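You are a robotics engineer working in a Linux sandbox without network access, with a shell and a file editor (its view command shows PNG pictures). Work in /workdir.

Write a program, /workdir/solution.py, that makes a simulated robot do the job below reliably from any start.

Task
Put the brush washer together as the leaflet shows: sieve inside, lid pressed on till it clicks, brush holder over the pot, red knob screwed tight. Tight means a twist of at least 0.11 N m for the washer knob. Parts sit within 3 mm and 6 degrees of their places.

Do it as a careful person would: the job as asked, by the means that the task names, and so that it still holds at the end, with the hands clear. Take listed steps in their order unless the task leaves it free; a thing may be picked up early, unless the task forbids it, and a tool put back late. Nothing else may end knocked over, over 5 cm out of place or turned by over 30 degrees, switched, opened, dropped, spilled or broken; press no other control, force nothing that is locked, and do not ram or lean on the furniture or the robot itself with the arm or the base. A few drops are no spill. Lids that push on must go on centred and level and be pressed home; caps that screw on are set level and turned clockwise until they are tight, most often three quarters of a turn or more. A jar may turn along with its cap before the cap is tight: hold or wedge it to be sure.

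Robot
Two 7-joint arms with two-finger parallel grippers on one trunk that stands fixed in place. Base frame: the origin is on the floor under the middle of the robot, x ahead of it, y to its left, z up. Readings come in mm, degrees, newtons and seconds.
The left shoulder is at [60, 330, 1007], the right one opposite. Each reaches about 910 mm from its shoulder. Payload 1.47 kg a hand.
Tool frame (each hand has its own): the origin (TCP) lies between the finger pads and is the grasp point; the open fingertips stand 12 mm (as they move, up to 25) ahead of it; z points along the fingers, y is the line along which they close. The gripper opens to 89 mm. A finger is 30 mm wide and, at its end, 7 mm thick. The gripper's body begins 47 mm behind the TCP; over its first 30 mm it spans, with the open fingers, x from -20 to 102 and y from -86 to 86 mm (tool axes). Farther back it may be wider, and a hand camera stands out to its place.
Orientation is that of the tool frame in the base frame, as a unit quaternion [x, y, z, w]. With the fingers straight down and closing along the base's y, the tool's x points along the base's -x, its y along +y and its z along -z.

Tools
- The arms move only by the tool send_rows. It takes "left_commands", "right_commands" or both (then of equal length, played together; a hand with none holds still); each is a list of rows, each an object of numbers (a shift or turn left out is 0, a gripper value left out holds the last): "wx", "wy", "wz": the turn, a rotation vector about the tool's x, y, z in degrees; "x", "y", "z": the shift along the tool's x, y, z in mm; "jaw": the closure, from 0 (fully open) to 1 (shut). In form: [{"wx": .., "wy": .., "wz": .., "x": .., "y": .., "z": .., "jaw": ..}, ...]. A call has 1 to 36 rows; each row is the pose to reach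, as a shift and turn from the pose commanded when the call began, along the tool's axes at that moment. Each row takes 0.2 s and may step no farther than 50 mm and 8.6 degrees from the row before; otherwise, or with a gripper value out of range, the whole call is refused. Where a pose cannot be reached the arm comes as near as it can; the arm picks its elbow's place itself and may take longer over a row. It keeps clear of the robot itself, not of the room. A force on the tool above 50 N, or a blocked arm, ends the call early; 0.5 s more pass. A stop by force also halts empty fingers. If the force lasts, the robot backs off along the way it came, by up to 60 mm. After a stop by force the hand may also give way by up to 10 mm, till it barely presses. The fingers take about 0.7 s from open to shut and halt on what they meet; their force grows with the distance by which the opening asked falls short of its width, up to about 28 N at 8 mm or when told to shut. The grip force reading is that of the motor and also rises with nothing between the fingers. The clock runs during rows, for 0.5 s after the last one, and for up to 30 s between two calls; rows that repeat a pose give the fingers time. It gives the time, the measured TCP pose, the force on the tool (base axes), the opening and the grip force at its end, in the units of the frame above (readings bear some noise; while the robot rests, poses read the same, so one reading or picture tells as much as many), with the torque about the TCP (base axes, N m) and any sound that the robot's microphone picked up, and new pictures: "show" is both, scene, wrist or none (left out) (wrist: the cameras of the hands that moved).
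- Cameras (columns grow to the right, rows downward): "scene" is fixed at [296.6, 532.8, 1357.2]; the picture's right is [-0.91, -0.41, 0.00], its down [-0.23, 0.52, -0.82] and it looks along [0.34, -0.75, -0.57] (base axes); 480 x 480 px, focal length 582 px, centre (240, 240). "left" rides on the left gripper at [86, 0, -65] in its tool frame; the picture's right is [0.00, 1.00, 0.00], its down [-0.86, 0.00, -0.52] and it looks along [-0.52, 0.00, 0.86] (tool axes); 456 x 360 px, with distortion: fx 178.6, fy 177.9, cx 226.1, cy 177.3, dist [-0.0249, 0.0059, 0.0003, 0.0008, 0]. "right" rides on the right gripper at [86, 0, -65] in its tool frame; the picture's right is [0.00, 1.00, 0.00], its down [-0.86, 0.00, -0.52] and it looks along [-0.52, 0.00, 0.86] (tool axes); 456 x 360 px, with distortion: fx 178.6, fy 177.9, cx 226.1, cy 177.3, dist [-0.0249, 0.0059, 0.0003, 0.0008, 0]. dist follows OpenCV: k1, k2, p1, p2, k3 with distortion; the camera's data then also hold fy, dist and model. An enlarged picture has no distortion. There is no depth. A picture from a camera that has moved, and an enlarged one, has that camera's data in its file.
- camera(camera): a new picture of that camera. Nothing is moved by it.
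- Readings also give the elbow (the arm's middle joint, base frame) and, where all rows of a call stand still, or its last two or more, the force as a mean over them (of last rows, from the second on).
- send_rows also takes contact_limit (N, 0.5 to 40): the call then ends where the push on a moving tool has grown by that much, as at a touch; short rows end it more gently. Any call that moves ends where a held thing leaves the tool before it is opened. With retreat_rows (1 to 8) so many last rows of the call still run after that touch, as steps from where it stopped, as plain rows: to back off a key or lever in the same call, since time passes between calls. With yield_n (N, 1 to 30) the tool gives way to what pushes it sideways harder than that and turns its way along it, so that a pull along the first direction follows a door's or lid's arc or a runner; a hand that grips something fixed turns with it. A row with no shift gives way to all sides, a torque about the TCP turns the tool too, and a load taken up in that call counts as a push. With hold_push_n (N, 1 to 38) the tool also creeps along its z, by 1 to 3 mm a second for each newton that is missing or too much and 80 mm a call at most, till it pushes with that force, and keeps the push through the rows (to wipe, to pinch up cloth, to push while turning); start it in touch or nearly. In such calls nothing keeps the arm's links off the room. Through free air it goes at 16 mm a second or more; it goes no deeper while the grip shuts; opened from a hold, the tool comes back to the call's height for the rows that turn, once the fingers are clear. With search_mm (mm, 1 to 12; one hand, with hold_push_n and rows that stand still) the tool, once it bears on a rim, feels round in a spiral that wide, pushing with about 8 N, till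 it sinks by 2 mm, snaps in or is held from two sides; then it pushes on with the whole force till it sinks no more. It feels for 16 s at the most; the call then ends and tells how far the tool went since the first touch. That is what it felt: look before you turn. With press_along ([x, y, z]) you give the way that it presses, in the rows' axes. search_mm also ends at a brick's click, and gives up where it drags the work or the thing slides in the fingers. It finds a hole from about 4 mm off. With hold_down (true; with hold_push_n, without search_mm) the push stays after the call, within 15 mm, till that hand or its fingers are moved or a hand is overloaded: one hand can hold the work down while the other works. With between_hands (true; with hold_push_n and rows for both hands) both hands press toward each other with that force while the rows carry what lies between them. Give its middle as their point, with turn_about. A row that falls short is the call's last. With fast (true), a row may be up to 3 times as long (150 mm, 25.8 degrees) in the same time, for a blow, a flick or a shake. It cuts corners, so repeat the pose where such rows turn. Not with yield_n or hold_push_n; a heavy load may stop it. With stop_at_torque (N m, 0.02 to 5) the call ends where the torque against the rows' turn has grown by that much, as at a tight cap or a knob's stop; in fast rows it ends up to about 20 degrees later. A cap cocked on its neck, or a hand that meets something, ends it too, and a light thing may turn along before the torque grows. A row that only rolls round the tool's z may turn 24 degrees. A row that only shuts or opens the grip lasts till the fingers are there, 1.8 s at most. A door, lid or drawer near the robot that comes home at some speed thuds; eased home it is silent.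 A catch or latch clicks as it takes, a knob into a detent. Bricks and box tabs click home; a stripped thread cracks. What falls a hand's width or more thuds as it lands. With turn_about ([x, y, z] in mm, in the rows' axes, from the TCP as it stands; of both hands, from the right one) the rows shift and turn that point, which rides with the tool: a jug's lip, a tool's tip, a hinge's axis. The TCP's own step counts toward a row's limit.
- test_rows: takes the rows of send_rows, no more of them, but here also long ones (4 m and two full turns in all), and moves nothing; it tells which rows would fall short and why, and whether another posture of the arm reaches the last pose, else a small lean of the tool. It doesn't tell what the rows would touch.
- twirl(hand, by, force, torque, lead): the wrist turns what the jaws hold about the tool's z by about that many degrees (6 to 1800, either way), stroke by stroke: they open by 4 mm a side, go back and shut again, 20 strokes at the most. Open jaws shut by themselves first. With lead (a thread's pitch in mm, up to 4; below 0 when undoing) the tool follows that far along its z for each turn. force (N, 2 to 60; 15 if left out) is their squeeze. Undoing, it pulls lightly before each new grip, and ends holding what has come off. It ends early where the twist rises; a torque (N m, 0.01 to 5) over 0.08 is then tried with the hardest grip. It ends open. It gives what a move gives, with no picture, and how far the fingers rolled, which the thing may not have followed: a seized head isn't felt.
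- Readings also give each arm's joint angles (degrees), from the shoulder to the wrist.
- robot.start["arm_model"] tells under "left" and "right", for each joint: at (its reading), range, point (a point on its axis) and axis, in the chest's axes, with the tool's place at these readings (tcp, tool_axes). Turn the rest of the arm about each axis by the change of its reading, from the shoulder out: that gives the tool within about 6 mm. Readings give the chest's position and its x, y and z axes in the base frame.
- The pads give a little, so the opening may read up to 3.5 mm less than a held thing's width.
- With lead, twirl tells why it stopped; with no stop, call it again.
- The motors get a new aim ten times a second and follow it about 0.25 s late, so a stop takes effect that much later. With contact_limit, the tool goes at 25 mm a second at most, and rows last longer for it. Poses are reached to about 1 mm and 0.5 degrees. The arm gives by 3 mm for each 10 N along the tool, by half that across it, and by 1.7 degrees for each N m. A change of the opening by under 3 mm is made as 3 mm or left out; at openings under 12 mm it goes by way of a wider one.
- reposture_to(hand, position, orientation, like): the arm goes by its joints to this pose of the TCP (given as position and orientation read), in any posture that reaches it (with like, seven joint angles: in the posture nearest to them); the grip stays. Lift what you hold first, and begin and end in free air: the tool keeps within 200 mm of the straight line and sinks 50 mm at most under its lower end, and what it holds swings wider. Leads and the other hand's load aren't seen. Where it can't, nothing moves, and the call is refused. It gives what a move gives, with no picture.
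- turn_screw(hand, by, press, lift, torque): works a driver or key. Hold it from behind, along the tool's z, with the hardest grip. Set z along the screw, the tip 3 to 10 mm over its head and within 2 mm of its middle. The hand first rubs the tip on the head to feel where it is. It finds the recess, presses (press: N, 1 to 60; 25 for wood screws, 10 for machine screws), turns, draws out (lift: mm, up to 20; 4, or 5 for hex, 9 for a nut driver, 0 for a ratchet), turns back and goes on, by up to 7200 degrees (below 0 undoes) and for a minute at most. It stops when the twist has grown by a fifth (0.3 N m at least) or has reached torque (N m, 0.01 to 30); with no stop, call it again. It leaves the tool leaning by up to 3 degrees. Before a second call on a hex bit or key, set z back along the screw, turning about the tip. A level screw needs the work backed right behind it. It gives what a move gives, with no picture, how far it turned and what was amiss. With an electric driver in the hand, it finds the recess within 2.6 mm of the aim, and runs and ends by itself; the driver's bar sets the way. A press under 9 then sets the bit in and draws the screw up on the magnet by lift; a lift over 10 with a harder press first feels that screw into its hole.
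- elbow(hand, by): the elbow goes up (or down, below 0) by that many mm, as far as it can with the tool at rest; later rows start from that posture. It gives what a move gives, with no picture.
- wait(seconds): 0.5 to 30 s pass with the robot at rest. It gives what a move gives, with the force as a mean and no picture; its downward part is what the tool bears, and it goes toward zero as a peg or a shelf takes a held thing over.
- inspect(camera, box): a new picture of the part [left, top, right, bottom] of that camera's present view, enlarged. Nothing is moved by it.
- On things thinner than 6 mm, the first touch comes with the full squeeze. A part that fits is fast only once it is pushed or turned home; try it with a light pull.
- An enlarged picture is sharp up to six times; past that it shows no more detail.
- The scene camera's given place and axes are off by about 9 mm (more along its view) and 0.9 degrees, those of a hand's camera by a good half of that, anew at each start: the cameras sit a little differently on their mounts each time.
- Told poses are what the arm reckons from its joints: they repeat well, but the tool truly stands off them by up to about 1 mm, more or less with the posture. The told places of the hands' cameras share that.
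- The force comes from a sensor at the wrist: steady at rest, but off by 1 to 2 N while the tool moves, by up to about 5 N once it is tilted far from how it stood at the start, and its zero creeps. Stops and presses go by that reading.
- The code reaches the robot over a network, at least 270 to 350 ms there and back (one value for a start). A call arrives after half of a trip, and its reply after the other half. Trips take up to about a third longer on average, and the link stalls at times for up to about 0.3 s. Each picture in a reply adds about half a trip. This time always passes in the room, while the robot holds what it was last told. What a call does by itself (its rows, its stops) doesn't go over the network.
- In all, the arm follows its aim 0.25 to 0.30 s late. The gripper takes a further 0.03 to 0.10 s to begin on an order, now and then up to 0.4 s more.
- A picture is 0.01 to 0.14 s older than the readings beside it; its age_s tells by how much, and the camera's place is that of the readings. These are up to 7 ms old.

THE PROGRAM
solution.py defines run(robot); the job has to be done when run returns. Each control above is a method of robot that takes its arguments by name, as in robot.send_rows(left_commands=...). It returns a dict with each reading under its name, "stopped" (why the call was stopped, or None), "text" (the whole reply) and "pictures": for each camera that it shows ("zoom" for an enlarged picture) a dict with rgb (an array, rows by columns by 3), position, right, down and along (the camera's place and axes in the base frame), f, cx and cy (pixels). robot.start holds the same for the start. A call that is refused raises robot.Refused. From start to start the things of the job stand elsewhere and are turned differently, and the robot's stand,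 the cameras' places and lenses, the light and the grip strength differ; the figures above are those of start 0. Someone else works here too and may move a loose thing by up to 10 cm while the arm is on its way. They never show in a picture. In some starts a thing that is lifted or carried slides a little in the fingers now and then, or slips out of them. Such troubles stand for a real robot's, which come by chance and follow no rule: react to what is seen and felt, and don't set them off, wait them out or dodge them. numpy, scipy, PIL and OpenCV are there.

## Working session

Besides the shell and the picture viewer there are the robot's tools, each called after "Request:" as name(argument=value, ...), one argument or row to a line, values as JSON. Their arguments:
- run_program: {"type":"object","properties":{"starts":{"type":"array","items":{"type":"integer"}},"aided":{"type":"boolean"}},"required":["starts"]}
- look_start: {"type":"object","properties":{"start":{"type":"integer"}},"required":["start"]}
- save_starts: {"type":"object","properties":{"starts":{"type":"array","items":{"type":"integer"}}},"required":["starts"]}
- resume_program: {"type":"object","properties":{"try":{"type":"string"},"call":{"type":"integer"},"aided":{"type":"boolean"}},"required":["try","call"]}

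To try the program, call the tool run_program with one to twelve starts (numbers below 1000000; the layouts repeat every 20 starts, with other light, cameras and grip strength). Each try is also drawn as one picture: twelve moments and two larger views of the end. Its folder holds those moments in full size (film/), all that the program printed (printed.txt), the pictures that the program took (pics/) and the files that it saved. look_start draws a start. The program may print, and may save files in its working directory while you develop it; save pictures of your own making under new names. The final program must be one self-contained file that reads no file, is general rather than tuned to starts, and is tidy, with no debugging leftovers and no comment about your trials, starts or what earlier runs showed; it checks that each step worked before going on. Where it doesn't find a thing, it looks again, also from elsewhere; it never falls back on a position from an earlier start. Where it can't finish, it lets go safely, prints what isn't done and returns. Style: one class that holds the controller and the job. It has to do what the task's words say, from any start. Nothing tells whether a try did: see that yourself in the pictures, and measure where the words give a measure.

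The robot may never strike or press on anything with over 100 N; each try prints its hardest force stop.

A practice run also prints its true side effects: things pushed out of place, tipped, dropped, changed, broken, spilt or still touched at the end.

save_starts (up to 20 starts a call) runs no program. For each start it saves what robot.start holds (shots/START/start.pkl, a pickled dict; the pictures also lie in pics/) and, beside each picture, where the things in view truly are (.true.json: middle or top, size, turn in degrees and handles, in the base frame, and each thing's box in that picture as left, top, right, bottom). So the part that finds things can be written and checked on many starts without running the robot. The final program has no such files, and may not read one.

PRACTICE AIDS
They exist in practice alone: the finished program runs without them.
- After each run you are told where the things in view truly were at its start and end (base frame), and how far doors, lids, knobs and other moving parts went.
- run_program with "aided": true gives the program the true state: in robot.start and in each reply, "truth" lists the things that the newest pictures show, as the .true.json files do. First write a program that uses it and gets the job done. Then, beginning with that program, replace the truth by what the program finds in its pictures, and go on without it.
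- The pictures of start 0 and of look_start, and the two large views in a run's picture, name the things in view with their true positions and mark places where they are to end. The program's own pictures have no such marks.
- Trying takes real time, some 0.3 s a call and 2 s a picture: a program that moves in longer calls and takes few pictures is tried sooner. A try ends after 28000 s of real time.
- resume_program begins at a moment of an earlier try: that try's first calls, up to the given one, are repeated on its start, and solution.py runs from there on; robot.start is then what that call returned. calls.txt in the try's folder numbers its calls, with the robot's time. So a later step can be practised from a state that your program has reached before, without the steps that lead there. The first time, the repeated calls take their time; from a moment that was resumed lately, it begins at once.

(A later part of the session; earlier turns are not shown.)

View /workdir/v/a.png

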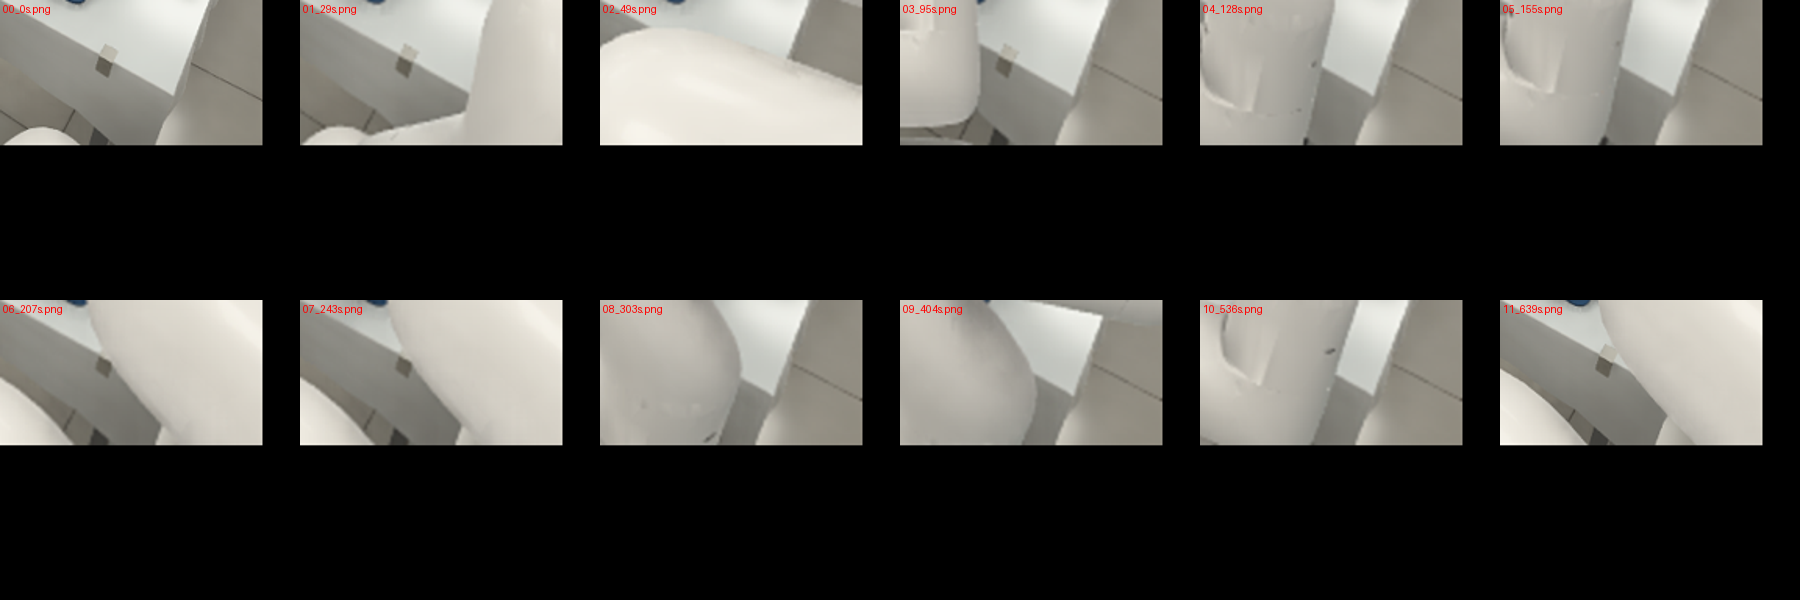

